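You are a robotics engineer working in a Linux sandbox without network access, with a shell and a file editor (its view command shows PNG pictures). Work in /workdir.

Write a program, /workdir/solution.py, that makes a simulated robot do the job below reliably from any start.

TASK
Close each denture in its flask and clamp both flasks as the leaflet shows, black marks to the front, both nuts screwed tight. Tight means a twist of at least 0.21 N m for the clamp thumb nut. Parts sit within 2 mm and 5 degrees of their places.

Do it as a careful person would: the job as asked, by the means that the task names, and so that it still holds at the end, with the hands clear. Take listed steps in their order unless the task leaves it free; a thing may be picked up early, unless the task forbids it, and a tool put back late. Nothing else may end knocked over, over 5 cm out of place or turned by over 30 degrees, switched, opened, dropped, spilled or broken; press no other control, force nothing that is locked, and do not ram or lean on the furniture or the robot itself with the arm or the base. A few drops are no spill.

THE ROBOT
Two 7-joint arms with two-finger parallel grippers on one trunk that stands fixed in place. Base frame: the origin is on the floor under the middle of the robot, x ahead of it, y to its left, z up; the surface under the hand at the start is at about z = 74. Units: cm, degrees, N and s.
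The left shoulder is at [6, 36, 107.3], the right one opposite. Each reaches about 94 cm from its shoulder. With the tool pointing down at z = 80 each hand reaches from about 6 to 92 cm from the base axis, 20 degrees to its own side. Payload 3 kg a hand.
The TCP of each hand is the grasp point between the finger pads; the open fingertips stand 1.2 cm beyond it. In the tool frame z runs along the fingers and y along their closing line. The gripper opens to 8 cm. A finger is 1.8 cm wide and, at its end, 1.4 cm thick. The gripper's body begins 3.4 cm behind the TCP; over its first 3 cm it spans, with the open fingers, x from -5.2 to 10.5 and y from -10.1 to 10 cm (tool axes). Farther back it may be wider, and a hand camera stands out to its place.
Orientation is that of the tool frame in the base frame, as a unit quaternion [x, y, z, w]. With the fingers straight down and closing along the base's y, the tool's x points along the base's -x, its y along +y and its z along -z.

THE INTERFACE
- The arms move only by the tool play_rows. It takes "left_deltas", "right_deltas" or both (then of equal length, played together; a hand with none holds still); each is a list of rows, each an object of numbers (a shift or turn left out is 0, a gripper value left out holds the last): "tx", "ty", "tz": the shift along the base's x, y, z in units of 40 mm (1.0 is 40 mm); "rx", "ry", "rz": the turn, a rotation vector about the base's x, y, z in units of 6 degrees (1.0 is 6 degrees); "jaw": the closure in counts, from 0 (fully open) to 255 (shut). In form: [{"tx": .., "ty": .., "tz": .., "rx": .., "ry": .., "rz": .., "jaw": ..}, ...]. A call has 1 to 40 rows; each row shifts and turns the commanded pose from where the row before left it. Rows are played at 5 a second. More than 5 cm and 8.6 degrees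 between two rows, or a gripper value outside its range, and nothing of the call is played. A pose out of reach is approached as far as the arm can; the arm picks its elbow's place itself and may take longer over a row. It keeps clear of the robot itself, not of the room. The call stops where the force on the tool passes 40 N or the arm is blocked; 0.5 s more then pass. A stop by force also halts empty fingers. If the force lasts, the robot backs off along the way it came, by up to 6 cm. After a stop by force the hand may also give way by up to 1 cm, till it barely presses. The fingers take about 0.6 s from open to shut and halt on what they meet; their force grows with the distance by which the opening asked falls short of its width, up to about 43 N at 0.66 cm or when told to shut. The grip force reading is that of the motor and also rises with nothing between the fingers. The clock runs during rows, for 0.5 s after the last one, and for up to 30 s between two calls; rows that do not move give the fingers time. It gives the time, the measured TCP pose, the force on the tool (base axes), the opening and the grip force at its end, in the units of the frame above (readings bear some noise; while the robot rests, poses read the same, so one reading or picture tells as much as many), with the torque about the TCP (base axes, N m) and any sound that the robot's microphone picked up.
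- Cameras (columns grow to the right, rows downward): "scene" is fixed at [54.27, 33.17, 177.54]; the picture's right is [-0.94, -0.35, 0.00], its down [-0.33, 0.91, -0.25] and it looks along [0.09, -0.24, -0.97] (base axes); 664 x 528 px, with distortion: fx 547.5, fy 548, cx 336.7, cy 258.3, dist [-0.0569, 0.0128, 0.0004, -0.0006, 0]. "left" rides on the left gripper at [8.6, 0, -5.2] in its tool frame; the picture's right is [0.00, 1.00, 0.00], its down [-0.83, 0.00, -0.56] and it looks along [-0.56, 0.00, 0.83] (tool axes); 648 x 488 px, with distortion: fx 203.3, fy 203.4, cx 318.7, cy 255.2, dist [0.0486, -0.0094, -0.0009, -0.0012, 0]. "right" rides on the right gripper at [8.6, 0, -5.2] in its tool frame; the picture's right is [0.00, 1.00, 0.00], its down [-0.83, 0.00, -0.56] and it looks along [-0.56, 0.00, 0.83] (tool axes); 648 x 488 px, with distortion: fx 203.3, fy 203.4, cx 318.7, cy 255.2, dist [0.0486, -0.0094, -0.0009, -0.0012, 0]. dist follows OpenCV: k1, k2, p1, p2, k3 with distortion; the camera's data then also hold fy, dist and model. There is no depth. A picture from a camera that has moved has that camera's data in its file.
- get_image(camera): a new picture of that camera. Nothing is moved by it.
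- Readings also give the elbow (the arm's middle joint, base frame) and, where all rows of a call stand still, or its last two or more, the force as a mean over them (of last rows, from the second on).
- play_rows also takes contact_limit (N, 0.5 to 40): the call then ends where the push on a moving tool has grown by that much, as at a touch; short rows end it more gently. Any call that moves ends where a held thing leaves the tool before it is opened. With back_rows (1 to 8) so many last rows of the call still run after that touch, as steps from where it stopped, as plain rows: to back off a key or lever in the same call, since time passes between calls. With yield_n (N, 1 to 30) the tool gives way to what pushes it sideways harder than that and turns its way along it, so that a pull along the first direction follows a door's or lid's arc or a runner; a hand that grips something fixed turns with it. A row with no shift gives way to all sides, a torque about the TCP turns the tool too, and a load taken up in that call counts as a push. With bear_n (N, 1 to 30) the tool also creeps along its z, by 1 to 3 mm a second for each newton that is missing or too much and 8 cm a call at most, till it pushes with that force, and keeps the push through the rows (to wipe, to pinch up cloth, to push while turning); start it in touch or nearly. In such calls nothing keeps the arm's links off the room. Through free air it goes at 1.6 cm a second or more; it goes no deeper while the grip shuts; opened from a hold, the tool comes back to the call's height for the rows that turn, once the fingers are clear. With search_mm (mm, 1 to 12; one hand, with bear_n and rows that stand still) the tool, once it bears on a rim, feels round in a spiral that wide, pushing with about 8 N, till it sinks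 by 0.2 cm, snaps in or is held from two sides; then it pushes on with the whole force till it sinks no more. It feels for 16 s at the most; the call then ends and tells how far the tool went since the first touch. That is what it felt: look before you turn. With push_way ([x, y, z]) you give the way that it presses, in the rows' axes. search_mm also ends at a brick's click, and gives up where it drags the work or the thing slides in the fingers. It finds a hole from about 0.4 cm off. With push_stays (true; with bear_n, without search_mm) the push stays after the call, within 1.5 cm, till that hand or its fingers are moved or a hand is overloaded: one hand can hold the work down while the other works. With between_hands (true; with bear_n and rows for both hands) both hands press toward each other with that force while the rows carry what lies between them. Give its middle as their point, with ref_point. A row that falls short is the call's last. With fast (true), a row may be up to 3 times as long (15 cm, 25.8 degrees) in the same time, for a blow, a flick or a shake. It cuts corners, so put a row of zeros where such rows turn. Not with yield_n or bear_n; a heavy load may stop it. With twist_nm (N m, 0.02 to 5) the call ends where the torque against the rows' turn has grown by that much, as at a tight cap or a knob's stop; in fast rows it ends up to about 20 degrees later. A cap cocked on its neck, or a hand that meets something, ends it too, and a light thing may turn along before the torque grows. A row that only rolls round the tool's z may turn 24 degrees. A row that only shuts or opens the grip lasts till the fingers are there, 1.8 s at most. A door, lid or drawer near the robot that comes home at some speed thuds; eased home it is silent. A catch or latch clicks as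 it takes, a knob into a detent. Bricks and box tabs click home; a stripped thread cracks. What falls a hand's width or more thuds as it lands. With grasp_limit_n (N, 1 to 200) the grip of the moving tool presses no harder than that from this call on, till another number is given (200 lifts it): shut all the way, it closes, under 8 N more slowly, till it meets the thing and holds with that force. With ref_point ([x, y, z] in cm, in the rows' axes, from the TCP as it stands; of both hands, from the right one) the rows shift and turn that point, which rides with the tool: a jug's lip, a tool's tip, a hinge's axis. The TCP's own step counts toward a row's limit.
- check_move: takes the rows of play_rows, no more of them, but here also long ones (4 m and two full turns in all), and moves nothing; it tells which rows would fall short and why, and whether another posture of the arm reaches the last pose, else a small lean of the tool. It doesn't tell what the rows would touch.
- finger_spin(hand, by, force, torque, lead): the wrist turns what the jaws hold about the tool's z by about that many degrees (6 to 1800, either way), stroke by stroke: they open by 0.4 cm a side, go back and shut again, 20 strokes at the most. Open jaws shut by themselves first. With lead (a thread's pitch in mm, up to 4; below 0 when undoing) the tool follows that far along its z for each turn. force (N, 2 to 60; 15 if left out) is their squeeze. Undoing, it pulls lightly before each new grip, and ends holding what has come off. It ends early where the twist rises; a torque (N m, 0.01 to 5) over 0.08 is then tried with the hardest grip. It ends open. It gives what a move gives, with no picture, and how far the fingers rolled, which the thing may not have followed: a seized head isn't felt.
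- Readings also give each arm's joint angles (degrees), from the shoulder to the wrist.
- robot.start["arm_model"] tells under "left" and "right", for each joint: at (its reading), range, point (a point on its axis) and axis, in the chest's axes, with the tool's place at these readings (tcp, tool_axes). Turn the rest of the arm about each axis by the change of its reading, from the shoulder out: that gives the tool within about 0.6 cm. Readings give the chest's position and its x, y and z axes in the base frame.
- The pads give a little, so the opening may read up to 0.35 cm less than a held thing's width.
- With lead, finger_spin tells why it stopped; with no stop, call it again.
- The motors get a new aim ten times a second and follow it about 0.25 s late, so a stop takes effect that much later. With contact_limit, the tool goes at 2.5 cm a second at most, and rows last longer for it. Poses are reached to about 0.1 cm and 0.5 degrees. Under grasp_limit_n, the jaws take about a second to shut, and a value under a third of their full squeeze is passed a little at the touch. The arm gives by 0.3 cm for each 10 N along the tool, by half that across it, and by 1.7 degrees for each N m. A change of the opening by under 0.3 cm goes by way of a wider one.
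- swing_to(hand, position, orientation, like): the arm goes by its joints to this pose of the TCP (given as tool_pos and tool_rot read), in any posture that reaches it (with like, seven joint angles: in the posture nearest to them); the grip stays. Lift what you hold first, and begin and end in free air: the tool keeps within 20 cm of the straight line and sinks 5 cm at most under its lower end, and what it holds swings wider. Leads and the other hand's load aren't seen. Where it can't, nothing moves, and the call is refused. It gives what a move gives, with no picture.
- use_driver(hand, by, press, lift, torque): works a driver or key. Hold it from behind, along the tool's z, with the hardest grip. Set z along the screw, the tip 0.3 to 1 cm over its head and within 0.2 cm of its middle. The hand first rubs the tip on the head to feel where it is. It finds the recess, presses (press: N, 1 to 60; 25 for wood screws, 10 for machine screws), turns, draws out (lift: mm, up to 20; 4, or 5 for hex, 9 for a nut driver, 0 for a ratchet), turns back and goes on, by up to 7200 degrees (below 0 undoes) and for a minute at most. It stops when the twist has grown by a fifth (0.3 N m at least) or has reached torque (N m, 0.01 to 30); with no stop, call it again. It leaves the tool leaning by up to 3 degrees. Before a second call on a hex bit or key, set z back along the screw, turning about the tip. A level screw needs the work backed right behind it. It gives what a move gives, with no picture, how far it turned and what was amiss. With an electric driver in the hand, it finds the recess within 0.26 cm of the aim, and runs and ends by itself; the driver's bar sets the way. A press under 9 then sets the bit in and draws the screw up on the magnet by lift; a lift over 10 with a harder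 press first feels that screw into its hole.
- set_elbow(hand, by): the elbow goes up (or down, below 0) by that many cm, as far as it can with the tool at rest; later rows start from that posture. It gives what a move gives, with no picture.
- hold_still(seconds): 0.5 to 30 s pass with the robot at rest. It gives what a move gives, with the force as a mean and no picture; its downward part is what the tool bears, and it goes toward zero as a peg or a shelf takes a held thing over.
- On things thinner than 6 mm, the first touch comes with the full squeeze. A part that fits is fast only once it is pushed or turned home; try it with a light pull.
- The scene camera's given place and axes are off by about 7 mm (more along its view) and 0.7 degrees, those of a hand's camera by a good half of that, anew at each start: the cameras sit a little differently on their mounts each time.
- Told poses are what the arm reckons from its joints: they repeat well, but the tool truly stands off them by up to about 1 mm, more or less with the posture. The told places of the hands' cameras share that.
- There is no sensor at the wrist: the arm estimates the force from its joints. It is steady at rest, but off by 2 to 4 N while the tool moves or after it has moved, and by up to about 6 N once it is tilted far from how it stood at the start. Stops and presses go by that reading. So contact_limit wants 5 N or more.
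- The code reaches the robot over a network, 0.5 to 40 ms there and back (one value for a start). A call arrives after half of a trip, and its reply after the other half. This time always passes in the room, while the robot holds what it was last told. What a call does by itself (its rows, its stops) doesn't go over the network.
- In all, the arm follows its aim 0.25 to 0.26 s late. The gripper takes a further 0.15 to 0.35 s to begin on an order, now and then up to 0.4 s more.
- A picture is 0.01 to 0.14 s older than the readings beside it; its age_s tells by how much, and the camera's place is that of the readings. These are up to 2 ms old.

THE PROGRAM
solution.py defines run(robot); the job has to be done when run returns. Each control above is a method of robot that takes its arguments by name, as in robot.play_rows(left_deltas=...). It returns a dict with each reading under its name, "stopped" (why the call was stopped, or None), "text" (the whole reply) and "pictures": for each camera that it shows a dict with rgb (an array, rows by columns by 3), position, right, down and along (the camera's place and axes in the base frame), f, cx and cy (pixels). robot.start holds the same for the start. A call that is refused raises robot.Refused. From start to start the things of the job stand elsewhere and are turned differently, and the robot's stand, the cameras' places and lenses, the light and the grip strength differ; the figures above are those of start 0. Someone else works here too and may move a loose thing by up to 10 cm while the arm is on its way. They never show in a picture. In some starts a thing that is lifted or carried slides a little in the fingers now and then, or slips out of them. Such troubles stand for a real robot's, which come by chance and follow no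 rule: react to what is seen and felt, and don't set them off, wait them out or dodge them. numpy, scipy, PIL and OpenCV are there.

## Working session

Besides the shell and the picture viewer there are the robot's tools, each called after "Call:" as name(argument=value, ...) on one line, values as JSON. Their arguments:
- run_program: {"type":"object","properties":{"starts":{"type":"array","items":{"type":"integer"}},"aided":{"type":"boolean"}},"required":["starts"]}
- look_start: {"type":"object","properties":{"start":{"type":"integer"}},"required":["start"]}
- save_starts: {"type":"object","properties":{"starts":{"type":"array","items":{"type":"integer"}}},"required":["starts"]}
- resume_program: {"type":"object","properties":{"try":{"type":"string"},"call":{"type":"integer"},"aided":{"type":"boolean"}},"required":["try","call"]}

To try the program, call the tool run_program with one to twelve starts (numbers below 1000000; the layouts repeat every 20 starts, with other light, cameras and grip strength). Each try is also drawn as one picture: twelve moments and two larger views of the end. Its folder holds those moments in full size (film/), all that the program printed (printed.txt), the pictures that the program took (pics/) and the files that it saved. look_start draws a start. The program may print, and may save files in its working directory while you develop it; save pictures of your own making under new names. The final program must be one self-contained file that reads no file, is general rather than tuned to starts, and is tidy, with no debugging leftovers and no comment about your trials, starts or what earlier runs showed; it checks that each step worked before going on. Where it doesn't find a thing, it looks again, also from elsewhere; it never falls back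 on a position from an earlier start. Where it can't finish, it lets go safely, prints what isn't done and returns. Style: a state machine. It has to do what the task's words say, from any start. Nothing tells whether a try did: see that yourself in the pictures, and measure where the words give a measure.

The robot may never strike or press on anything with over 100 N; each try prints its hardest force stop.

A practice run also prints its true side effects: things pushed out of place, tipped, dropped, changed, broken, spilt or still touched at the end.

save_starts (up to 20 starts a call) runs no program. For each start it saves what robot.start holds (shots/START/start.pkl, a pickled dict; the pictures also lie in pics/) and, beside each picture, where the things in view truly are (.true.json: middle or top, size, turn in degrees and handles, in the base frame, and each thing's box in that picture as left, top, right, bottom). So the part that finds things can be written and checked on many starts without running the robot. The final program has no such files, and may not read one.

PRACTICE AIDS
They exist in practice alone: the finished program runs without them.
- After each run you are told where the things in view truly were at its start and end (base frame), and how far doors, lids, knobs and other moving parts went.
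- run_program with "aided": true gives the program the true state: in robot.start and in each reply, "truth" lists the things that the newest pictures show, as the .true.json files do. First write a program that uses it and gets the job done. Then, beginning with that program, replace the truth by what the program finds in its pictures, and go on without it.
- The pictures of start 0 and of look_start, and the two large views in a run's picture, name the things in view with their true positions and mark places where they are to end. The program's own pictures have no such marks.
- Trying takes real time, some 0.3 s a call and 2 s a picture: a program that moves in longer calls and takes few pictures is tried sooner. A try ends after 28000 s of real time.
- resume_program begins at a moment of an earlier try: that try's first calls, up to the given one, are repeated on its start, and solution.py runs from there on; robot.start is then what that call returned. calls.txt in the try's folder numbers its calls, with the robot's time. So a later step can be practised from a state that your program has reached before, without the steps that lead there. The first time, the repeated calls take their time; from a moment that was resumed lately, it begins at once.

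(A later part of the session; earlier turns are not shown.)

View /workdir/tmp/a.png

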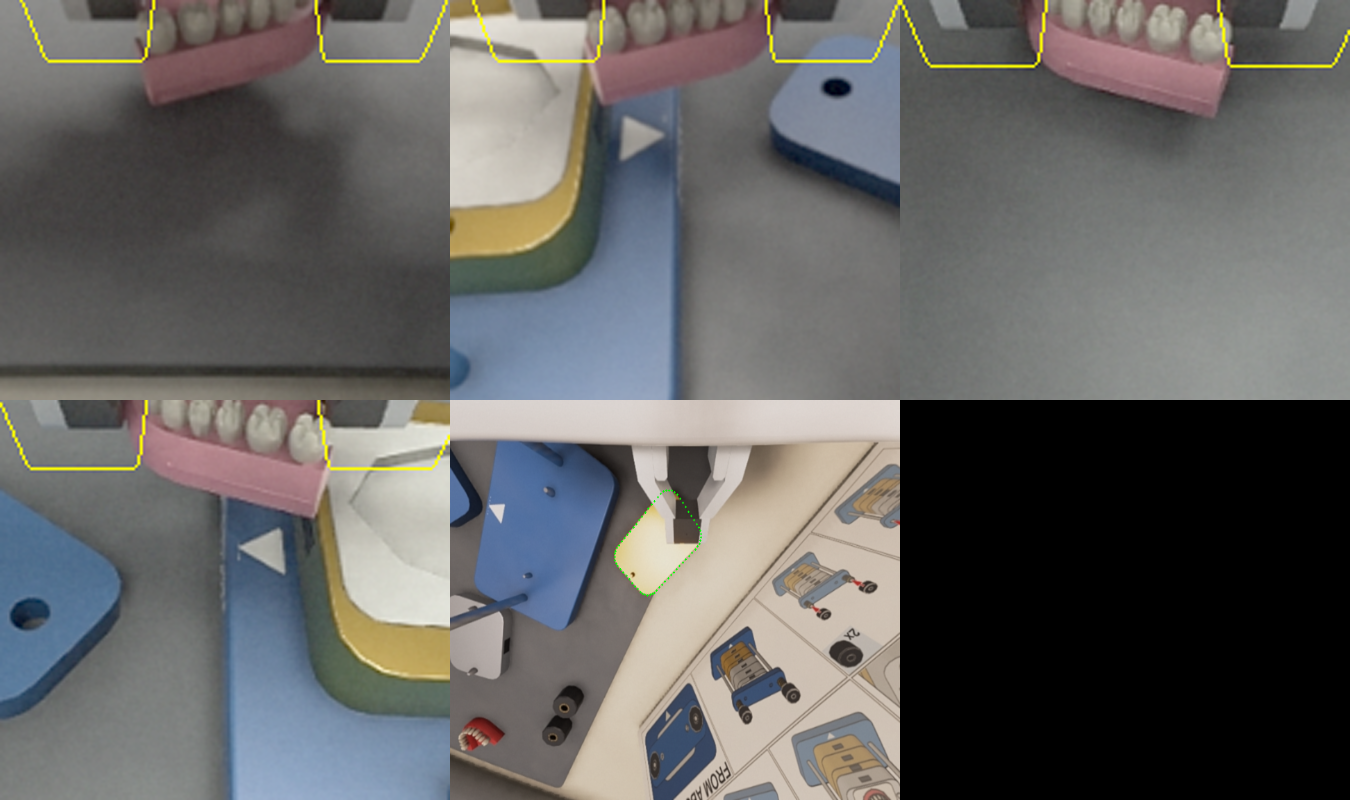

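```bash
cd /workdir && wc -l src/*.py && cat src/a_shapes.py
```

```text
  244 src/a_shapes.py
  232 src/b_vision.py
  205 src/c_scene.py
  374 src/d_plan.py
  119 src/e_arm.py
  325 src/f_job.py
   74 src/z_debug.py
 1573 total
"""Close two dentures in their flasks and clamp the flasks, as the leaflet shows.

Lengths are in cm, angles in degrees and poses are 4 x 4 matrices in the base frame.  A part's own
frame lies in the middle of its foot, with x along it, z up and its front (the black mark) toward -y.
"""
import itertools
from collections import Counter
from dataclasses import dataclass, field

import cv2
import numpy as np
from scipy.spatial.transform import Rotation

UP = np.array([0.0, 0.0, 1.0])
SIDE = {"left": 1, "right": -1}
TABLE_Z = 74.0
BOARD_Z = TABLE_Z + 0.8
POST_X, POST_R, POST_TOP = 6.2, 0.39, 16.5
PIN_X, PIN_R, PIN_HEIGHT = 3.8, 0.33, 0.6
THREAD_PITCH = 0.125
NUT_TORQUE = 0.3    # N m, safely over the 0.21 that counts as tight


# ---------------------------------------------------------------------------------------- geometry

def pose(position=(0, 0, 0), turn=(0, 0, 0)):
    """A pose from a position and a rotation vector or matrix."""
    result = np.eye(4)
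    result[:3, :3] = turn if np.ndim(turn) == 2 else Rotation.from_rotvec(turn, degrees=True).as_matrix()
    result[:3, 3] = position
    return result


def inverse(frame):
    return pose(-frame[:3, 3] @ frame[:3, :3], frame[:3, :3].T)


def carry(frame, points):
    """Points of a frame, given in its parent."""
    return np.asarray(points) @ frame[:3, :3].T + frame[:3, 3]


def within(frame, points):
    """Points of the parent, given in a frame."""
    return (np.asarray(points) - frame[:3, 3]) @ frame[:3, :3]


def shifted(frame, shift):
    return pose(frame[:3, 3] + shift, frame[:3, :3])


def raised(frame, z):
    return shifted(frame, (z - frame[2, 3]) * UP)


def offset(origin, frame):
    """Shift and rotation vector that lead from one pose to another, in the first one's axes."""
    turn = Rotation.from_matrix(origin[:3, :3].T @ frame[:3, :3]).as_rotvec(degrees=True)
    return np.r_[within(origin, frame[:3, 3]), turn]


def unit(vectors):
    return vectors / np.maximum(np.linalg.norm(vectors, axis=-1, keepdims=True), 1e-9)


def heading(vector):
    return np.degrees(np.arctan2(vector[1], vector[0]))


def direction(angle):
    return np.array([np.cos(np.radians(angle)), np.sin(np.radians(angle)), 0.0])


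def wrapped(angle, middle=0.0):
    return (angle - middle + 180) % 360 + middle - 180


def tilt(frame):
    return np.degrees(np.arccos(np.clip(frame[2, 2], -1, 1)))


def level(x, y, z, yaw):
    return pose((x, y, z), (0, 0, yaw))


def corners(low, high):
    return np.array(list(itertools.product(*zip(low, high))), float)


# ------------------------------------------------------------------------------------------ shapes

def chain(vertices, z, step=0.45):
    """Edge points along a line of vertices, as rows of position and tangent."""
    rows = []
    for a, b in zip(np.array(vertices[:-1], float), np.array(vertices[1:], float)):
        count = max(1, round(np.linalg.norm(b - a) / step))
        rows += [[*(a + (b - a) * (i + 0.5) / count), z, *unit(b - a), 0] for i in range(count)]
    return np.array(rows)


def rounded(half_x, half_y, radius, z, x=0.0, step=0.45):
    """Edge points of a rectangle with round corners, anticlockwise."""
    count = max(5, round(radius * 5))
    centres = np.array([(1, 1), (-1, 1), (-1, -1), (1, -1), (1, 1)]) * [half_x - radius, half_y - radius] + [x, 0]
    rows = []
    for quarter, (here, onward) in enumerate(zip(centres, centres[1:])):
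        for angle in 90 * (quarter + (np.arange(count) + 0.5) / count):
            rows.append([*(here + radius * direction(angle)[:2]), z, *direction(angle + 90)])
        if np.any(here != onward):
            out = radius * direction(90 * quarter + 90)[:2]
            rows += list(chain([here + out, onward + out], z, step))
    return np.array(rows)


def circle(radius, z, x=0.0):
    return rounded(radius, radius, radius, z, x)


def inset(loop, depth, z):
    """A loop moved inward and set at another height."""
    points = (loop[:, :3] - depth * np.cross(loop[:, 3:], UP)) * [1, 1, 0] + z * UP
    return np.hstack([points, loop[:, 3:]])


def facing(loop, eye):
    """How squarely the wall under each point of a loop faces the eye (below 0: away)."""
    return np.sum(np.cross(loop[:, 3:], UP) * unit(eye - loop[:, :3]), axis=1)


def flanks(loop, eye, low, high):
    """The two upright lines along which a round wall turns out of sight."""
    face = facing(loop, eye)
    rows = []
    for i in np.flatnonzero(face * np.roll(face, 1) < 0):
        x, y = loop[i, :2] + (loop[i - 1, :2] - loop[i, :2]) * face[i] / (face[i] - face[i - 1])
        rows += [[x, y, z, 0, 0, 1] for z in np.arange(low + 0.4, high - 0.3, 0.4)]
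    return np.reshape(rows, (-1, 6))


@dataclass(eq=False)
class Shape:
    """An upright prism with lines on its top, and how it is handled."""
    outline: np.ndarray
    height: float
    lines: dict = field(default_factory=dict)
    symmetry: int = 180       # turn after which it looks alike; 0 if round
    mark_z: float = 0.0       # height of the black mark, if it has one
    tip_z: float = 0.5        # height of the fingertips over its foot in a grasp
    squeeze: float = 200.0    # N
    bevel: float = 0.07
    channels = np.eye(3)

    def __post_init__(self):
        self.half = np.abs(self.outline[:, :2]).max(axis=0)
        self.rim = inset(self.outline, 0, self.height - self.bevel)
        self.boxes = [(np.r_[-self.half, 0], np.r_[self.half, self.height])]
        loops = [inset(self.outline, 0, z) for z in (0.1, self.height)]
        loops += [inset(self.outline, depth, self.height)[::3] for depth in np.arange(1.2, self.half[1], 1.2)]
        self.balls = np.vstack(loops)[:, :4] * [1, 1, 1, 0]
        if self.mark_z:
            pins = [(x, 0, self.height + PIN_HEIGHT - PIN_R, PIN_R) for x in (-PIN_X, PIN_X)]
            self.balls = np.vstack([self.balls, pins])

    def edges(self, eye):
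        """The edges that show from a point of its own frame, by name."""
        near, far = (self.rim, self.outline) if eye[2] > 0 else (self.outline, self.rim)
        face = facing(far, eye)
        wall = face * self.height / np.linalg.norm(eye)
        distinct = wall > 0.01
        end_shows = not -1 < eye[2] < self.height + 1
        found = {"rim": near[distinct | (wall < 0.002) & end_shows], "foot": far[distinct]}
        if not self.symmetry:
            found.update(rim=near[(wall < 0.002) & end_shows], flanks=flanks(self.outline, eye, 0, self.height))
        if end_shows:
            found.update({name: line if eye[2] > 0 else inset(line, 0, 0) for name, line in self.lines.items()})
        return found


class BaseShape(Shape):
    """The clamp's plate with its two posts."""

    def __post_init__(self):
        super().__post_init__()
        self.posts = [circle(POST_R, self.height, x) for x in (-POST_X, POST_X)]
        self.boxes += [(np.array([x - POST_R, -POST_R, 0]), np.array([x + POST_R, POST_R, POST_TOP]))
                       for x in (-POST_X, POST_X)]
        heights = np.arange(POST_TOP - 0.3, self.height, -0.5)
        self.balls = np.vstack([self.balls, [(x, 0, z, POST_R) for x in (-POST_X, POST_X) for z in heights]])

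    def edges(self, eye):
        posts = np.vstack([flanks(post, eye, self.height, POST_TOP) for post in self.posts])
        tips = inset(np.vstack(self.posts), 0, POST_TOP - 0.15)
        return {**super().edges(eye), "posts": posts[::2], "tips": tips}


class DentureShape(Shape):
    """A denture, known by the borders of its red gum."""
    channels = np.array([[2.0], [-2.0], [0.0]])

    def edges(self, eye):
        face = facing(self.outline, eye)
        toothed = self.outline[:, 1] < 0.8
        gum = [inset(self.outline, 0.33, 0.98)[toothed & (face > 0.2)],
               inset(self.outline, 0.83, 1.05)[toothed & (face < -0.3) & (self.outline[:, 1] > -1.3)]]
        return {"rim": self.outline[face > 0], "gum": np.vstack(gum), **self.lines}


def mirrored(half):
    return [(-x, y) for x, y in half[:0:-1]] + half


FLASK = rounded(4.5, 2.9, 1.33, 0)
CAVITY = mirrored([(0, -2.1), (1.73, -1.08), (2.755, 1.674), (1.6, 2.11), (0, 2.11)])
ARCH = mirrored([(0, -1.97), (0.56, -1.89), (1.13, -1.61), (1.64, -0.99), (2.06, 0.02), (2.6, 1.62)])
ARROW = [(0, -4.56), (0.87, -3.29), (-0.87, -3.29), (0, -4.56)]

BOARD = Shape(rounded(34.5, 15, 1.2, 0, step=1.5), 0.8)
PEG = Shape(circle(0.4, 0), 1.2, symmetry=0)
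PEG_PLACES = ((-15, 11, BOARD.height), (-21, 11, BOARD.height))
BASE = BaseShape(rounded(7.95, 4.75, 1.2, 0), 1.6, {"arrow": chain(ARROW, 1.6)})
BOTTOM = Shape(FLASK, 2.0, {"inner": rounded(3.27, 2.53, 0.89, 2.0), "cavity": chain(CAVITY, 2.0)}, mark_z=1.2)
RING = Shape(FLASK, 2.2, {"inner": rounded(3.12, 2.46, 0.74, 2.15)}, mark_z=1.0, tip_z=0.6)
COVER = Shape(FLASK, 1.0, mark_z=0.45, tip_z=0.15)
DENTURE = DentureShape(chain(ARCH, 0.19, 0.25), 1.6, {"back": chain([(1.3, 2.0), (-1.3, 2.0)], 0.32, 0.25)},
                       symmetry=360, tip_z=0.5, squeeze=20)
BAR = Shape(rounded(7.6, 2.4, 1.26, 0), 1.0,
            {"holes": np.vstack([circle(r, 0.97, side * x) for x, r in ((POST_X, 0.43), (PIN_X, 0.38))
                                 for side in (-1, 1)])}, tip_z=0.15)
SPRING = Shape(circle(0.84, 0.1), 2.2, {"bore": circle(0.52, 2.1)}, symmetry=0, tip_z=0.7, squeeze=20, bevel=0.13)
NUT = Shape(circle(1.58, 0.1), 1.6, {"insert": circle(0.65, 1.6)}, symmetry=0, tip_z=0.2, bevel=0.15)


@dataclass(eq=False)
class Thing:
    name: str
    shape: Shape
    colour: str = ""
    pose: np.ndarray = None
    placed: bool = False
    front: float = 0.0        # evidence that the mark is on its -y side

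    @property
    def middle(self):
        return carry(self.pose, UP * self.shape.height / 2)
```

```bash
cd /workdir && cat src/b_vision.py
```

```text
# ------------------------------------------------------------------------------------------ vision

FLAT = np.array([1.5, 1.5, 0.02, 0.2, 0.2, 15])       # how far a fit may stray, in the thing's axes
STANDING = np.array([1.5, 1.5, 0.15, 0.3, 0.3, 15])
LEANING = np.array([1.5, 1.5, 0.08, 1.5, 1.5, 15])
LOOSE = np.array([1.5, 1.5, 0.5, 12, 12, 15])
HELD = np.array([0.5, 0.1, 0.3, 1, 6, 1])
MOUNT = np.array([0.5, 0.5, 0.5, 0.5, 0.5, 0.5])
SHAPE_ERROR = 0.1
CELL = 0.2


@dataclass(eq=False)
class Camera:
    """A hand camera: how it sits off its told place, and the colour that it gives the grey board."""
    pose: np.ndarray = field(default_factory=pose)
    grey: np.ndarray = None


class View:
    """One picture of a hand camera."""

    def __init__(self, picture, camera, tool, opening):
        self.picture, self.camera = picture, camera
        self.told = pose(picture["position"], np.array([picture[key] for key in ("right", "down", "along")]).T)
        self.image = cv2.GaussianBlur(picture["rgb"].astype(np.float32), (0, 0), 0.7)
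        self.free = np.zeros(self.image.shape[:2], np.uint8)
        self.free[4:int(self.project(carry(tool, (2.4, 0, -2.9)))[1]), 4:-4] = 1
        for side in (-1, 1):
            for low, high in (((-1.2, -0.1, -1.4), (1.2, 1.9, 1.5)), ((-1.4, 0.3, -3.2), (1.4, 3.6, -0.8))):
                box = (corners(low, high) + [0, opening / 2, 0]) * [1, side, 1]
                cv2.fillConvexPoly(self.free, cv2.convexHull(self.project(carry(tool, box)).astype(np.int32)), 0)
        if camera.grey is None:
            pixels = self.project(grid((58, -22), (84, 22), BOARD_Z, 1.0))
            camera.grey = np.median(self.sample(pixels)[self.shows(pixels)], axis=0)
        self.image /= camera.grey

    @property
    def pose(self):
        return self.told @ self.camera.pose

    def pixels(self, points):
        """Pixels of points in the camera's frame; far outside the picture for those it can't see."""
        k1, k2, p1, p2, k3 = self.picture["dist"]
        depth = np.maximum(points[..., 2], 1e-3)
        x, y = np.clip(points[..., 0] / depth, -2, 2), np.clip(points[..., 1] / depth, -1.6, 1.6)
        r = x * x + y * y
        gain = 1 + r * (k1 + r * (k2 + r * k3))
        u = x * gain + 2 * p1 * x * y + p2 * (r + 2 * x * x)
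        v = y * gain + 2 * p2 * x * y + p1 * (r + 2 * y * y)
        return np.stack([u * self.picture["f"] + self.picture["cx"], v * self.picture["fy"] + self.picture["cy"]], -1)

    def project(self, points):
        return self.pixels(within(self.pose, points))

    def sample(self, pixels, image=None, mode=cv2.INTER_CUBIC):
        image = self.image if image is None else image
        table = pixels.astype(np.float32).reshape(len(pixels), -1, 2)
        return cv2.remap(image, table, None, mode).reshape(pixels.shape[:-1] + image.shape[2:])

    def shows(self, pixels):
        return self.sample(pixels, self.free, cv2.INTER_NEAREST) > 0

    def sees(self, points, others):
        """Which points are in the picture and hidden neither by the hand nor by other things."""
        seen = self.shows(self.project(points))
        for thing in others:
            start = within(thing.pose, points)
            way = unit(within(thing.pose, self.pose[:3, 3]) - start) + 1e-9
            for low, high in thing.shape.boxes:
                a, b = (low - [0.1, 0.1, 0] - start) / way, (high + [0.1, 0.1, 0] - start) / way
                seen &= np.maximum(a, b).min(axis=1) < np.maximum(np.minimum(a, b).max(axis=1), 0.4)
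        return seen


def grid(low, high, z, step):
    x, y = np.meshgrid(np.arange(low[0], high[0], step), np.arange(low[1], high[1], step))
    return np.stack([x, y, np.full_like(x, z)], axis=-1)


class Match:
    """The edges of a thing, each paired with the nearest clear edge of a picture."""

    def __init__(self, thing, view, scene, width):
        self.thing, self.view = thing, view
        named = thing.shape.edges(within(thing.pose, view.pose[:3, 3]))
        rows = np.vstack(list(named.values()))
        names = np.repeat(list(named), [len(line) for line in named.values()])
        seen = view.sees(carry(thing.pose, rows[:, :3]), [other for other in scene if other is not thing])
        self.points, self.names = rows[seen, :3], names[seen]
        self.usable = len(self.points) >= 8
        if not self.usable:
            return
        pixels = view.project(carry(thing.pose, self.points))
        along = unit(view.project(carry(thing.pose, self.points + 0.01 * rows[seen, 3:])) - pixels)
        self.normals = along[:, ::-1] * [1, -1]
        steps = np.arange(-width - 1.5, width + 1.51, 0.5)
        line = pixels[:, None] + self.normals[:, None] * steps[:, None]
        colours = sum(view.sample(line + along[:, None] * k) for k in (-1, 0, 1)) / 3
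        slope = np.linalg.norm((colours[:, 4:] - colours[:, :-4]) @ thing.shape.channels, axis=2)
        slope /= np.sqrt(colours.mean(axis=(1, 2)).clip(0.2))[:, None]
        peak = (slope[:, 1:-1] >= slope[:, :-2]) & (slope[:, 1:-1] > slope[:, 2:])
        merit = peak * np.minimum(slope[:, 1:-1], np.sqrt(0.3 * slope[:, 1:-1])) * np.exp(-(steps[3:-3] / width) ** 2)
        best, row = merit.argmax(axis=1), np.arange(len(merit))
        a, b, c = slope[row, best], slope[row, best + 1], slope[row, best + 2]
        self.misses = steps[best + 3] + np.clip(0.25 * (a - c) / np.minimum(a - 2 * b + c, -1e-6), -0.25, 0.25)
        self.targets = pixels + self.normals * self.misses[:, None]
        self.weights = np.clip((b - 0.06) / 0.14, 0, 1) * peak[row, best]
        blur = 1 + (SHAPE_ERROR * view.picture["f"] / np.linalg.norm(view.pose[:3, 3] - thing.middle)) ** 2
        self.trust = self.weights * np.where(self.names == "foot", 0.3, 1) / blur    # shadows blur a foot

    def linearised(self):
        """Misses in pixels, and how they change with the thing's pose and with the camera's."""
        frame = inverse(self.view.pose) @ self.thing.pose
        points = carry(frame, self.points)
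        misses = np.sum((self.view.pixels(points) - self.targets) * self.normals, axis=1)
        depth = points[:, 2:]
        slope = np.c_[self.normals, -np.sum(self.normals * points[:, :2] / depth, axis=1)]
        slope *= self.view.picture["f"] / depth
        own = slope @ frame[:3, :3]
        return (misses, np.c_[own, np.radians(np.cross(self.points, own))],
                -np.c_[slope, np.radians(np.cross(points, slope))])


def matches(thing, views, scene, width):
    return [match for match in (Match(thing, view, scene, width) for view in views) if match.usable]


def best_views(thing, views, count=6):
    """The views that show a thing largest."""
    showing = [view for view in views if view.shows(view.project(carry(thing.pose, thing.shape.rim[:, :3]))).mean() > 0.3]
    return sorted(showing, key=lambda view: np.linalg.norm(view.pose[:3, 3] - thing.middle))[:count]


def fit(slack, views, scene=(), widths=(6, 4, 3, 2, 2), count=6):
    """Move things and cameras (the keys of slack) till the things' edges lie on those of the pictures."""
    slots = {item: slice(6 * i, 6 * i + 6) for i, item in enumerate(slack)}
    starts = {item: pose() if isinstance(item, Camera) else item.pose for item in slack}
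    chosen = {item: best_views(item, views, count) for item in slack if isinstance(item, Thing)}
    stiffness = np.concatenate(list(slack.values())) ** -2.0
    for width in widths:
        pairs = [match for thing in chosen for match in matches(thing, chosen[thing], scene, width)]
        for scale in (width / 2, max(width / 5, 0.5)):
            normal = np.diag(stiffness)
            pull = stiffness * np.concatenate([offset(starts[item], item.pose) for item in slack])
            for match in pairs:
                misses, by_thing, by_camera = match.linearised()
                rows = np.zeros((len(misses), len(pull)))
                rows[:, slots[match.thing]] = by_thing
                if match.view.camera in slots:
                    rows[:, slots[match.view.camera]] = by_camera
                weighted = rows.T * match.trust / (1 + (misses / scale) ** 2)
                normal += weighted @ rows
                pull += weighted @ misses
            step = -np.linalg.solve(normal, pull)
            for item, slot in slots.items():
                item.pose = item.pose @ pose(step[slot][:3], step[slot][3:])


def support(thing, views, scene=(), count=6):
    """The share of a thing's visible edges that the pictures bear out, by name and in all."""
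    pairs = matches(thing, best_views(thing, views, count), scene, 2.5)
    if not pairs:
        return {"all": 0.0}
    names = np.concatenate([match.names for match in pairs])
    good = np.concatenate([match.weights * np.exp(-(match.misses / 1.1) ** 4) for match in pairs])
    return {"all": good.mean(), **{name: good[names == name].mean() for name in set(names)}}


def likeness(colours, name):
    """How well colours (1 is the board's grey) go with a name, from 0 to 1."""
    red, green, blue = np.moveaxis(colours / (colours.mean(axis=-1, keepdims=True) + 0.1), -1, 0)
    value = {"blue": (blue - red) / 0.4 * (blue > 1.1 * green),
             "yellow": (np.minimum(red, green) - blue) / 0.4,
             "red": (red - green - np.maximum(green - blue, 0)) / 0.4,
             "dark": (0.95 - colours.max(axis=-1)) / 0.3}
    return np.clip(value.get(name, np.ones_like(red)), 0, 1)


class Overhead:
    """Views laid together as if seen from straight above, sharp for what lies at a chosen height."""

    def __init__(self, views, low, high):
        self.views, self.low, self.high, self.layers = views, np.array(low), np.array(high), {}

    def layer(self, z):
        """Edge directions (as complex numbers of twice their angle) and colours at a height."""
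        z = round(z * 2.5) / 2.5
        if z not in self.layers:
            points = grid(self.low, self.high, z, CELL).astype(np.float32)
            edges, colours, total = 0, 0, 1e-9
            for view in self.views:
                pixels = view.project(points)
                weight = view.shows(pixels) * (20 / np.linalg.norm(points - view.pose[:3, 3], axis=2)) ** 4
                colour = view.sample(pixels, mode=cv2.INTER_LINEAR)
                slope = cv2.Sobel(colour, -1, 1, 0) + 1j * cv2.Sobel(colour, -1, 0, 1)
                square = np.sum(slope ** 2, axis=2)
                edges = edges + weight * square / (np.abs(square) + 0.8)
                colours, total = colours + weight[..., None] * colour, total + weight
            self.layers[z] = edges / total, colours / total[..., None]
        return self.layers[z]

    def candidates(self, shape, colour, foot_z, count=12):
        """The level poses at which a shape's outline and colour show best, with their scores."""
        flat = shape is DENTURE
        edges, colours = self.layer(foot_z + (0.3 if flat else shape.height))
        paint = likeness(colours, colour).astype(np.float32)
        loop = np.vstack([shape.outline, *shape.lines.values()]) if flat else shape.outline
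        reach = int(np.linalg.norm(shape.half) / CELL) + 3
        yaws = np.arange(0, max(shape.symmetry, 1), min(10, 35 / shape.half[0]))
        best, best_yaw = np.zeros(paint.shape), np.zeros(paint.shape)
        for yaw in yaws:
            turn = level(0, 0, 0, yaw)
            cells = np.rint(carry(turn, loop[:, :3])[:, :2] / CELL).astype(np.int32) + reach
            kernel = np.zeros((2 * reach + 1,) * 2, complex)
            np.add.at(kernel, (cells[:, 1], cells[:, 0]), -(carry(turn, loop[:, 3:]) @ [1, 1j, 0]) ** 2 / len(loop))
            score = sum(cv2.filter2D(part(edges).astype(np.float32), -1, cv2.GaussianBlur(part(kernel).copy(), (0, 0), 0.8))
                        for part in (np.real, np.imag))
            if colour:
                inside = cv2.fillConvexPoly(np.zeros(kernel.shape, np.float32), cv2.convexHull(cells), 1)
                score *= cv2.filter2D(paint, -1, inside / inside.sum())
            best_yaw[score > best] = yaw
            best = np.maximum(best, score)
        found = []
        while len(found) < count and best.max() > 0.05:
            row, column = np.unravel_index(best.argmax(), best.shape)
            x, y = self.low + CELL * np.array([column, row])
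            found.append((best[row, column], level(x, y, foot_z, best_yaw[row, column])))
            cv2.circle(best, (int(column), int(row)), int(1.5 * shape.half[1] / CELL), 0, -1)
        return found
```

```bash
cd /workdir && cat src/c_scene.py src/e_arm.py
```

```text
# ------------------------------------------------------------------------------------------- scene

WORK_LOW, WORK_HIGH = (46, -48), (100, 50)
PAINT = {"blue": "blue", "yellow": "yellow", "brass": "", "silver": "", "pink": "red", "red": "red", "black": "dark"}
SURE = 0.5


def tone(thing, points, views, scene):
    """The typical colour at some points of a thing; None if they show nowhere."""
    points = carry(thing.pose, points)
    seen = [view.sample(view.project(points))[view.sees(points, scene)] for view in best_views(thing, views)]
    return np.median(np.vstack(seen), axis=0) if sum(map(len, seen)) else None


def right_colour(part, views, scene):
    shape = part.shape
    if shape.mark_z:
        spots = corners((-3.9, -1.4, shape.height), (3.9, 1.4, shape.height))
    elif shape is DENTURE:
        spots = corners((-0.4, 0.8, 0.3), (0.4, 1.5, 0.3))
    else:
        spots = inset(shape.outline, 0.25, shape.height - 0.3)[:, :3]
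    colour = tone(part, spots, views, scene)
    if colour is None:
        return False
    if shape.mark_z:
        return (colour[2] < 0.7 * colour[0]) == (part.colour == "brass") and likeness(colour, "blue") < 0.5
    if shape is DENTURE and (colour[1] > 0.52 * colour[0]) != (part.colour == "pink"):
        return False
    return colour.max() < 1.15 if shape is NUT else likeness(colour, PAINT[part.colour]) > 0.5


def flask_shape(part, views, scene):
    """Whether what lies at a flask part's pose is a bottom, a ring or a cover."""
    def shows(shape, line, yaw=0):
        probe = Thing("", shape, pose=part.pose @ level(0, 0, part.shape.height - shape.height, yaw))
        return support(probe, views, scene).get(line, 0) > 0.4
    if shows(BOTTOM, "cavity") or shows(BOTTOM, "cavity", 180):
        return BOTTOM
    return RING if shows(RING, "inner") or shows(BOTTOM, "inner") else COVER


def front_evidence(thing, views, scene):
    """Above 0 if the pictures put the thing's front on its -y side, below 0 if on the other."""
    line = {BOTTOM: "cavity", BASE: "arrow"}.get(thing.shape)
    if line:
        ahead, reverse = (support(Thing("", thing.shape, pose=thing.pose @ level(0, 0, 0, yaw)), views, scene)
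                          for yaw in (0, 180))
        return 10 * (ahead.get(line, 0) - reverse.get(line, 0))
    total = 0.0
    for view, side in itertools.product(views, (-1, 1)):
        wall = carry(thing.pose, [[[x, side * thing.shape.half[1], thing.shape.mark_z + z]
                                   for x in (-0.5, 0, 0.5, -2.3, -1.9, -1.5, 1.5, 1.9, 2.3)]
                                  for z in (-0.25, 0, 0.25)])
        pixels = view.project(wall)
        along, up = unit(pixels[1, 2] - pixels[1, 0]), pixels[2, 1] - pixels[0, 1]
        height = abs(along[0] * up[1] - along[1] * up[0])
        if height > 0.8 and side * within(thing.pose, view.pose[:3, 3])[1] > 4 and view.sees(wall[1], scene).all():
            middle, *beside = view.sample(pixels)[..., 0].reshape(3, 3, 3).mean(axis=2).T
            darkness = (0.87 - np.min(middle / np.mean(beside, axis=0))) / 0.2
            total -= side * min(height - 0.5, 2) * np.clip(darkness, -0.7 * min(np.mean(beside), 1), 1.5)
    return total


class Scene:
    """Where the board, the clamp base and the parts are, as far as the pictures have shown."""

    def __init__(self):
        self.board = Thing("parts board", BOARD)
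        self.base = Thing("clamp base", BASE, "blue")
        self.parts = [Thing(f"{colour} {name}", shape, colour) for colour, name, shape in (
            ("brass", "flask bottom", BOTTOM), ("pink", "denture", DENTURE), ("brass", "flask ring", RING),
            ("brass", "flask cover", COVER), ("silver", "flask bottom", BOTTOM), ("red", "denture", DENTURE),
            ("silver", "flask ring", RING), ("silver", "flask cover", COVER), ("blue", "press bar", BAR),
            ("yellow", "spring", SPRING), ("yellow", "spring", SPRING), ("black", "nut", NUT), ("black", "nut", NUT))]

    def known(self, but=None):
        return [thing for thing in (self.base, *self.parts) if thing.pose is not None and thing is not but]

    def loose(self):
        return [part for part in self.parts if not part.placed]

    def pegs(self):
        return [Thing("peg", PEG, pose=self.board.pose @ pose(place)) for place in PEG_PLACES]

    def seat_height(self, part):
        """The height of a part's foot over the base's when all is clamped."""
        stack = [other.shape for other in self.parts[:self.parts.index(part)] if other.shape.mark_z or other.shape is BAR]
        return BASE.height + sum(shape.height for shape in stack) + {DENTURE: -0.4, NUT: SPRING.height}.get(part.shape, 0)

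    def seats(self, part):
        """The poses at which a part may be put into the clamp."""
        base, z = self.base.pose, POST_TOP if part.shape is NUT else self.seat_height(part)
        if part.shape.symmetry:
            return [base @ level(0, 0, z, yaw) for yaw in ((0, 180) if part.shape is BAR else (0,))]
        used = [within(base, other.middle)[0] for other in self.known(part) if other.placed and other.shape is part.shape]
        return [base @ pose((x, 0, z)) for x in (-POST_X, POST_X) if all(abs(x - other) > 2 for other in used)]

    def move_base(self, where):
        """Give the base a new pose, and take along what is on it."""
        for part in self.parts:
            if part.placed:
                part.pose = where @ inverse(self.base.pose) @ part.pose
        self.base.pose = where

    def inside_board(self, points):
        """How far points lie inside the board's edge."""
        return np.min(BOARD.half - np.abs(within(self.board.pose, points)[..., :2]), axis=-1)

    def ground(self, points, margin=0.0):
        return np.where(self.inside_board(points) > -margin, BOARD_Z, TABLE_Z)

    def taken(self, point, but):
        """Whether a known thing stands at a point."""
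        return any(np.all(np.abs(within(thing.pose, point)[:2]) < thing.shape.half + 0.3) for thing in self.known(but))

    def rests(self, shape, guess):
        """The ways a part can lie at about a pose: flat, or leaning on the board's edge; with their slack."""
        flat = level(*guess[:2, 3], self.ground(guess[:3, 3], 0.5), heading(guess[:3, 0]))
        depth = self.inside_board(flat[:3, 3])
        depths = self.inside_board(carry(flat, shape.outline[:, :3]))
        ways = [(flat, FLAT)]
        if depth < 0.5 and depths.max() > -0.2 and depths.min() < -1.5:
            inward = unit(np.array([self.inside_board(flat[:3, 3] + 0.01 * axis) - depth for axis in np.eye(3)]))
            slope = (BOARD_Z - TABLE_Z) / -depths.min()
            lean = pose(turn=np.cross(inward, UP) * np.degrees(np.arcsin(slope)))
            ways.append((pose((*flat[:2, 3], BOARD_Z + slope * depth), (lean @ flat)[:3, :3]), LEANING))
        return ways

    def refine(self, part, views, widths=(6, 4, 3, 2, 2)):
        """Fit a loose part, at rest on the ground unless the pictures say otherwise; gives how sure that is."""
        scene, start = self.known(part), part.pose
        fit({part: LOOSE}, views, scene, widths)
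        tries = [(support(part, views, scene)["all"] - 0.1, part.pose)]
        for guess, slack in self.rests(part.shape, part.pose) + self.rests(part.shape, start):
            part.pose = guess
            fit({part: slack}, views, scene, widths)
            tries.append((support(part, views, scene)["all"], part.pose))
        score, part.pose = max(tries, key=lambda item: item[0])
        if score < SURE or not right_colour(part, views, scene):
            return 0.0
        return 0.0 if part.shape.mark_z and flask_shape(part, views, scene) is not part.shape else score

    def orient(self, thing, views):
        """Turn a thing's frame so that its front is where the pictures so far put it."""
        if thing.shape.mark_z or thing is self.base:
            thing.front += front_evidence(thing, views, self.known(thing))
            if thing.front < 0:
                thing.pose, thing.front = thing.pose @ level(0, 0, 0, 180), -thing.front

    def find(self, part, overhead):
        """Search views for a part; its pose is None afterward if it isn't there."""
        part.pose, part.front = None, 0.0
        guesses = [guess for z in (BOARD_Z, TABLE_Z)
                   for guess in overhead.candidates(part.shape, PAINT[part.colour], z)
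                   if not self.taken(guess[1][:3, 3], part)]
        tried, best = [], (0.0, None)
        for _, guess in sorted(guesses, key=lambda item: -item[0]):
            if len(tried) < 8 and all(np.linalg.norm(guess[:2, 3] - other) > 1.5 for other in tried):
                tried.append(guess[:2, 3])
                part.pose = guess
                if part.shape is BOTTOM:
                    fit({part: LOOSE}, overhead.views, self.known(part))
                    part.front = 0.0
                    self.orient(part, overhead.views)
                score = self.refine(part, overhead.views)
                if score > best[0]:
                    best = score, part.pose
                if score > SURE + 0.15:
                    break
        part.pose = best[1]
        if part.pose is not None:
            self.orient(part, overhead.views)
        return part.pose is not None

    def find_clamp(self, views):
        """Find base and board, and with the base how the cameras sit on their mounts."""
        cameras = {view.camera: MOUNT for view in views}
        fit({self.base: FLAT, **cameras}, views, widths=(12, 10, 8, 6, 4, 3, 2, 2), count=20)
        if support(self.base, views)["all"] < SURE:
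            return False
        self.orient(self.base, views)
        outlines = Overhead(views, WORK_LOW, WORK_HIGH).candidates(BOARD, "", TABLE_Z)
        for _, guess in outlines[:1]:
            self.board.pose = guess @ level(0, 0, 0, 0 if guess[:3, 0] @ self.base.pose[:3, 0] > 0 else 180)
            fit({self.board: FLAT}, views, [self.base], count=20)
        return bool(outlines)

    def find_parts(self, views):
        """Search for all loose parts anew; gives those that weren't found."""
        overhead = Overhead(views, WORK_LOW, WORK_HIGH)
        for part in self.loose():
            part.pose = None
        return [part for part in sorted(self.loose(), key=lambda part: -part.shape.half[0]) if not self.find(part, overhead)]

    def measure_base(self, views, height):
        """Fit the base anew, true to the pictures at some height over its foot; gives how sure that is."""
        probe, others = Thing("", BASE, pose=self.base.pose), self.known(self.base)
        fit({probe: STANDING}, views, others, (10, 6, 4, 3, 2, 2))
        score = support(probe, views, others)["all"]
        if score > SURE:
            self.move_base(level(*carry(probe.pose, height * UP)[:2], BOARD_Z, heading(probe.pose[:3, 0])))
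        return score


# -------------------------------------------------------------------------------------------- arms

TOUCH_N = 6


class Setback(Exception):
    """A step didn't turn out as planned."""


def row(shift=(0, 0, 0), turn=(0, 0, 0)):
    return dict(zip(("tx", "ty", "tz", "rx", "ry", "rz"), [*np.divide(shift, 4).tolist(), *np.divide(turn, 6).tolist()]))


def step_between(start, goal):
    """Shift and rotation vector from one pose to another, in the base's axes."""
    return offset(start, goal).reshape(2, 3) @ start[:3, :3].T


def close_to(one, other, distance, angle):
    return np.all(np.linalg.norm(step_between(one, other), axis=1) < (distance, angle))


class Arm(ArmModel):
    """One arm with its gripper and camera, driven in terms of tool poses."""

    def __init__(self, robot, hand):
        super().__init__(hand, robot.start)
        self.robot, self.hand, self.reading = robot, hand, robot.start
        self.camera = Camera()
        self.rest = pose((48, 40 * self.side, 104)) @ DOWN
        self.held = None    # the thing in the fingers
        self.hold = None    # its pose in the tool frame

    @property
    def tool(self):
        turn = Rotation.from_quat(self.reading[f"{self.hand}_tool_rot"])
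        return pose(self.reading[f"{self.hand}_tool_pos"], turn.as_matrix())

    @property
    def opening(self):
        return self.reading[f"{self.hand}_width"]

    def rows(self, goals):
        return [row(*step_between(a, b)) for leg in itertools.pairwise([self.tool, *goals])
                for a, b in itertools.pairwise(self.route(*leg))]

    def play(self, rows, **options):
        """Play rows; gives whether they ended at a touch."""
        for first in range(0, len(rows), 40):
            self.reading = self.robot.play_rows(**{f"{self.hand}_deltas": rows[first:first + 40]}, **options)
            stopped = self.reading["stopped"]
            if stopped and "as was asked" not in stopped:
                raise Setback(f"the {self.hand} arm stopped: {stopped}")
            if stopped:
                return True
        return False

    def can_move(self, *goals):
        """Whether the robot itself reckons that it gets to the last of some poses by way of the others."""
        rows = [row(*step_between(a, b)) for leg in itertools.pairwise([self.tool, *goals])
                for a, b in itertools.pairwise(self.route(*leg, step=20, turn=30))]
        text = self.robot.check_move(**{f"{self.hand}_deltas": rows})["text"]
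        return not text.partition(" (")[0].endswith(f" {len(rows)}")

    def move(self, *goals):
        self.play(self.rows(goals))

    def trim(self, goal):
        """Go to a pose and steer out what is left of the error."""
        self.move(goal)
        for _ in range(6):
            error = step_between(self.tool, goal)
            wide = np.abs(error) > [(0.04, 0.04, 0.2), (0.4, 0.4, 0.25)]
            if not wide.any():
                break
            self.play([row(*(0.6 * error * wide))])
        if not close_to(self.tool, goal, 0.3, 2):
            raise Setback(f"the {self.hand} arm doesn't reach")

    def feel(self, shift, step=0.15, limit=TOUCH_N):
        """Shift the tool gently; gives whether it touched something on the way."""
        count = int(np.linalg.norm(shift) / step) + 1
        return self.play([row(shift / count)] * count, contact_limit=limit)

    def lower(self, z, step=0.15, limit=TOUCH_N):
        return self.feel((z - self.tool[2, 3]) * UP, step, limit)

    def rise(self, height):
        count = int(height / 1.5) + 1
        self.play([row(UP * height / count)] * count)

    def open(self, opening):
        self.held = None
        if abs(opening - self.opening) > 0.3:
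            self.play([{"jaw": float(255 * (1 - min(opening, 8) / 8))}])

    def grip(self, thing):
        """Shut the fingers on a thing at its known pose, which they centre and square."""
        self.play([{"jaw": 255}], grasp_limit_n=thing.shape.squeeze)
        self.held, self.hold = thing, inverse(self.tool) @ thing.pose

    def holds(self):
        """Whether the fingers' opening fits the thing that should be in them."""
        if not self.held:
            return False
        return -0.5 < self.opening - 2 * (POST_R if self.held.shape is BASE else self.held.shape.half[1]) < 0.5

    def look(self):
        self.play([row()] * 3)
        picture = self.robot.get_image(camera=self.hand)["pictures"][self.hand]
        return View(picture, self.camera, self.tool, self.opening)

    def spin(self, angle):
        """Screw on the nut between the fingers; gives whether it got tight."""
        self.held = None
        self.reading = self.robot.finger_spin(hand=self.hand, by=angle, force=15, torque=NUT_TORQUE, lead=10 * THREAD_PITCH)
        return "rose to the torque" in self.reading["text"]
```

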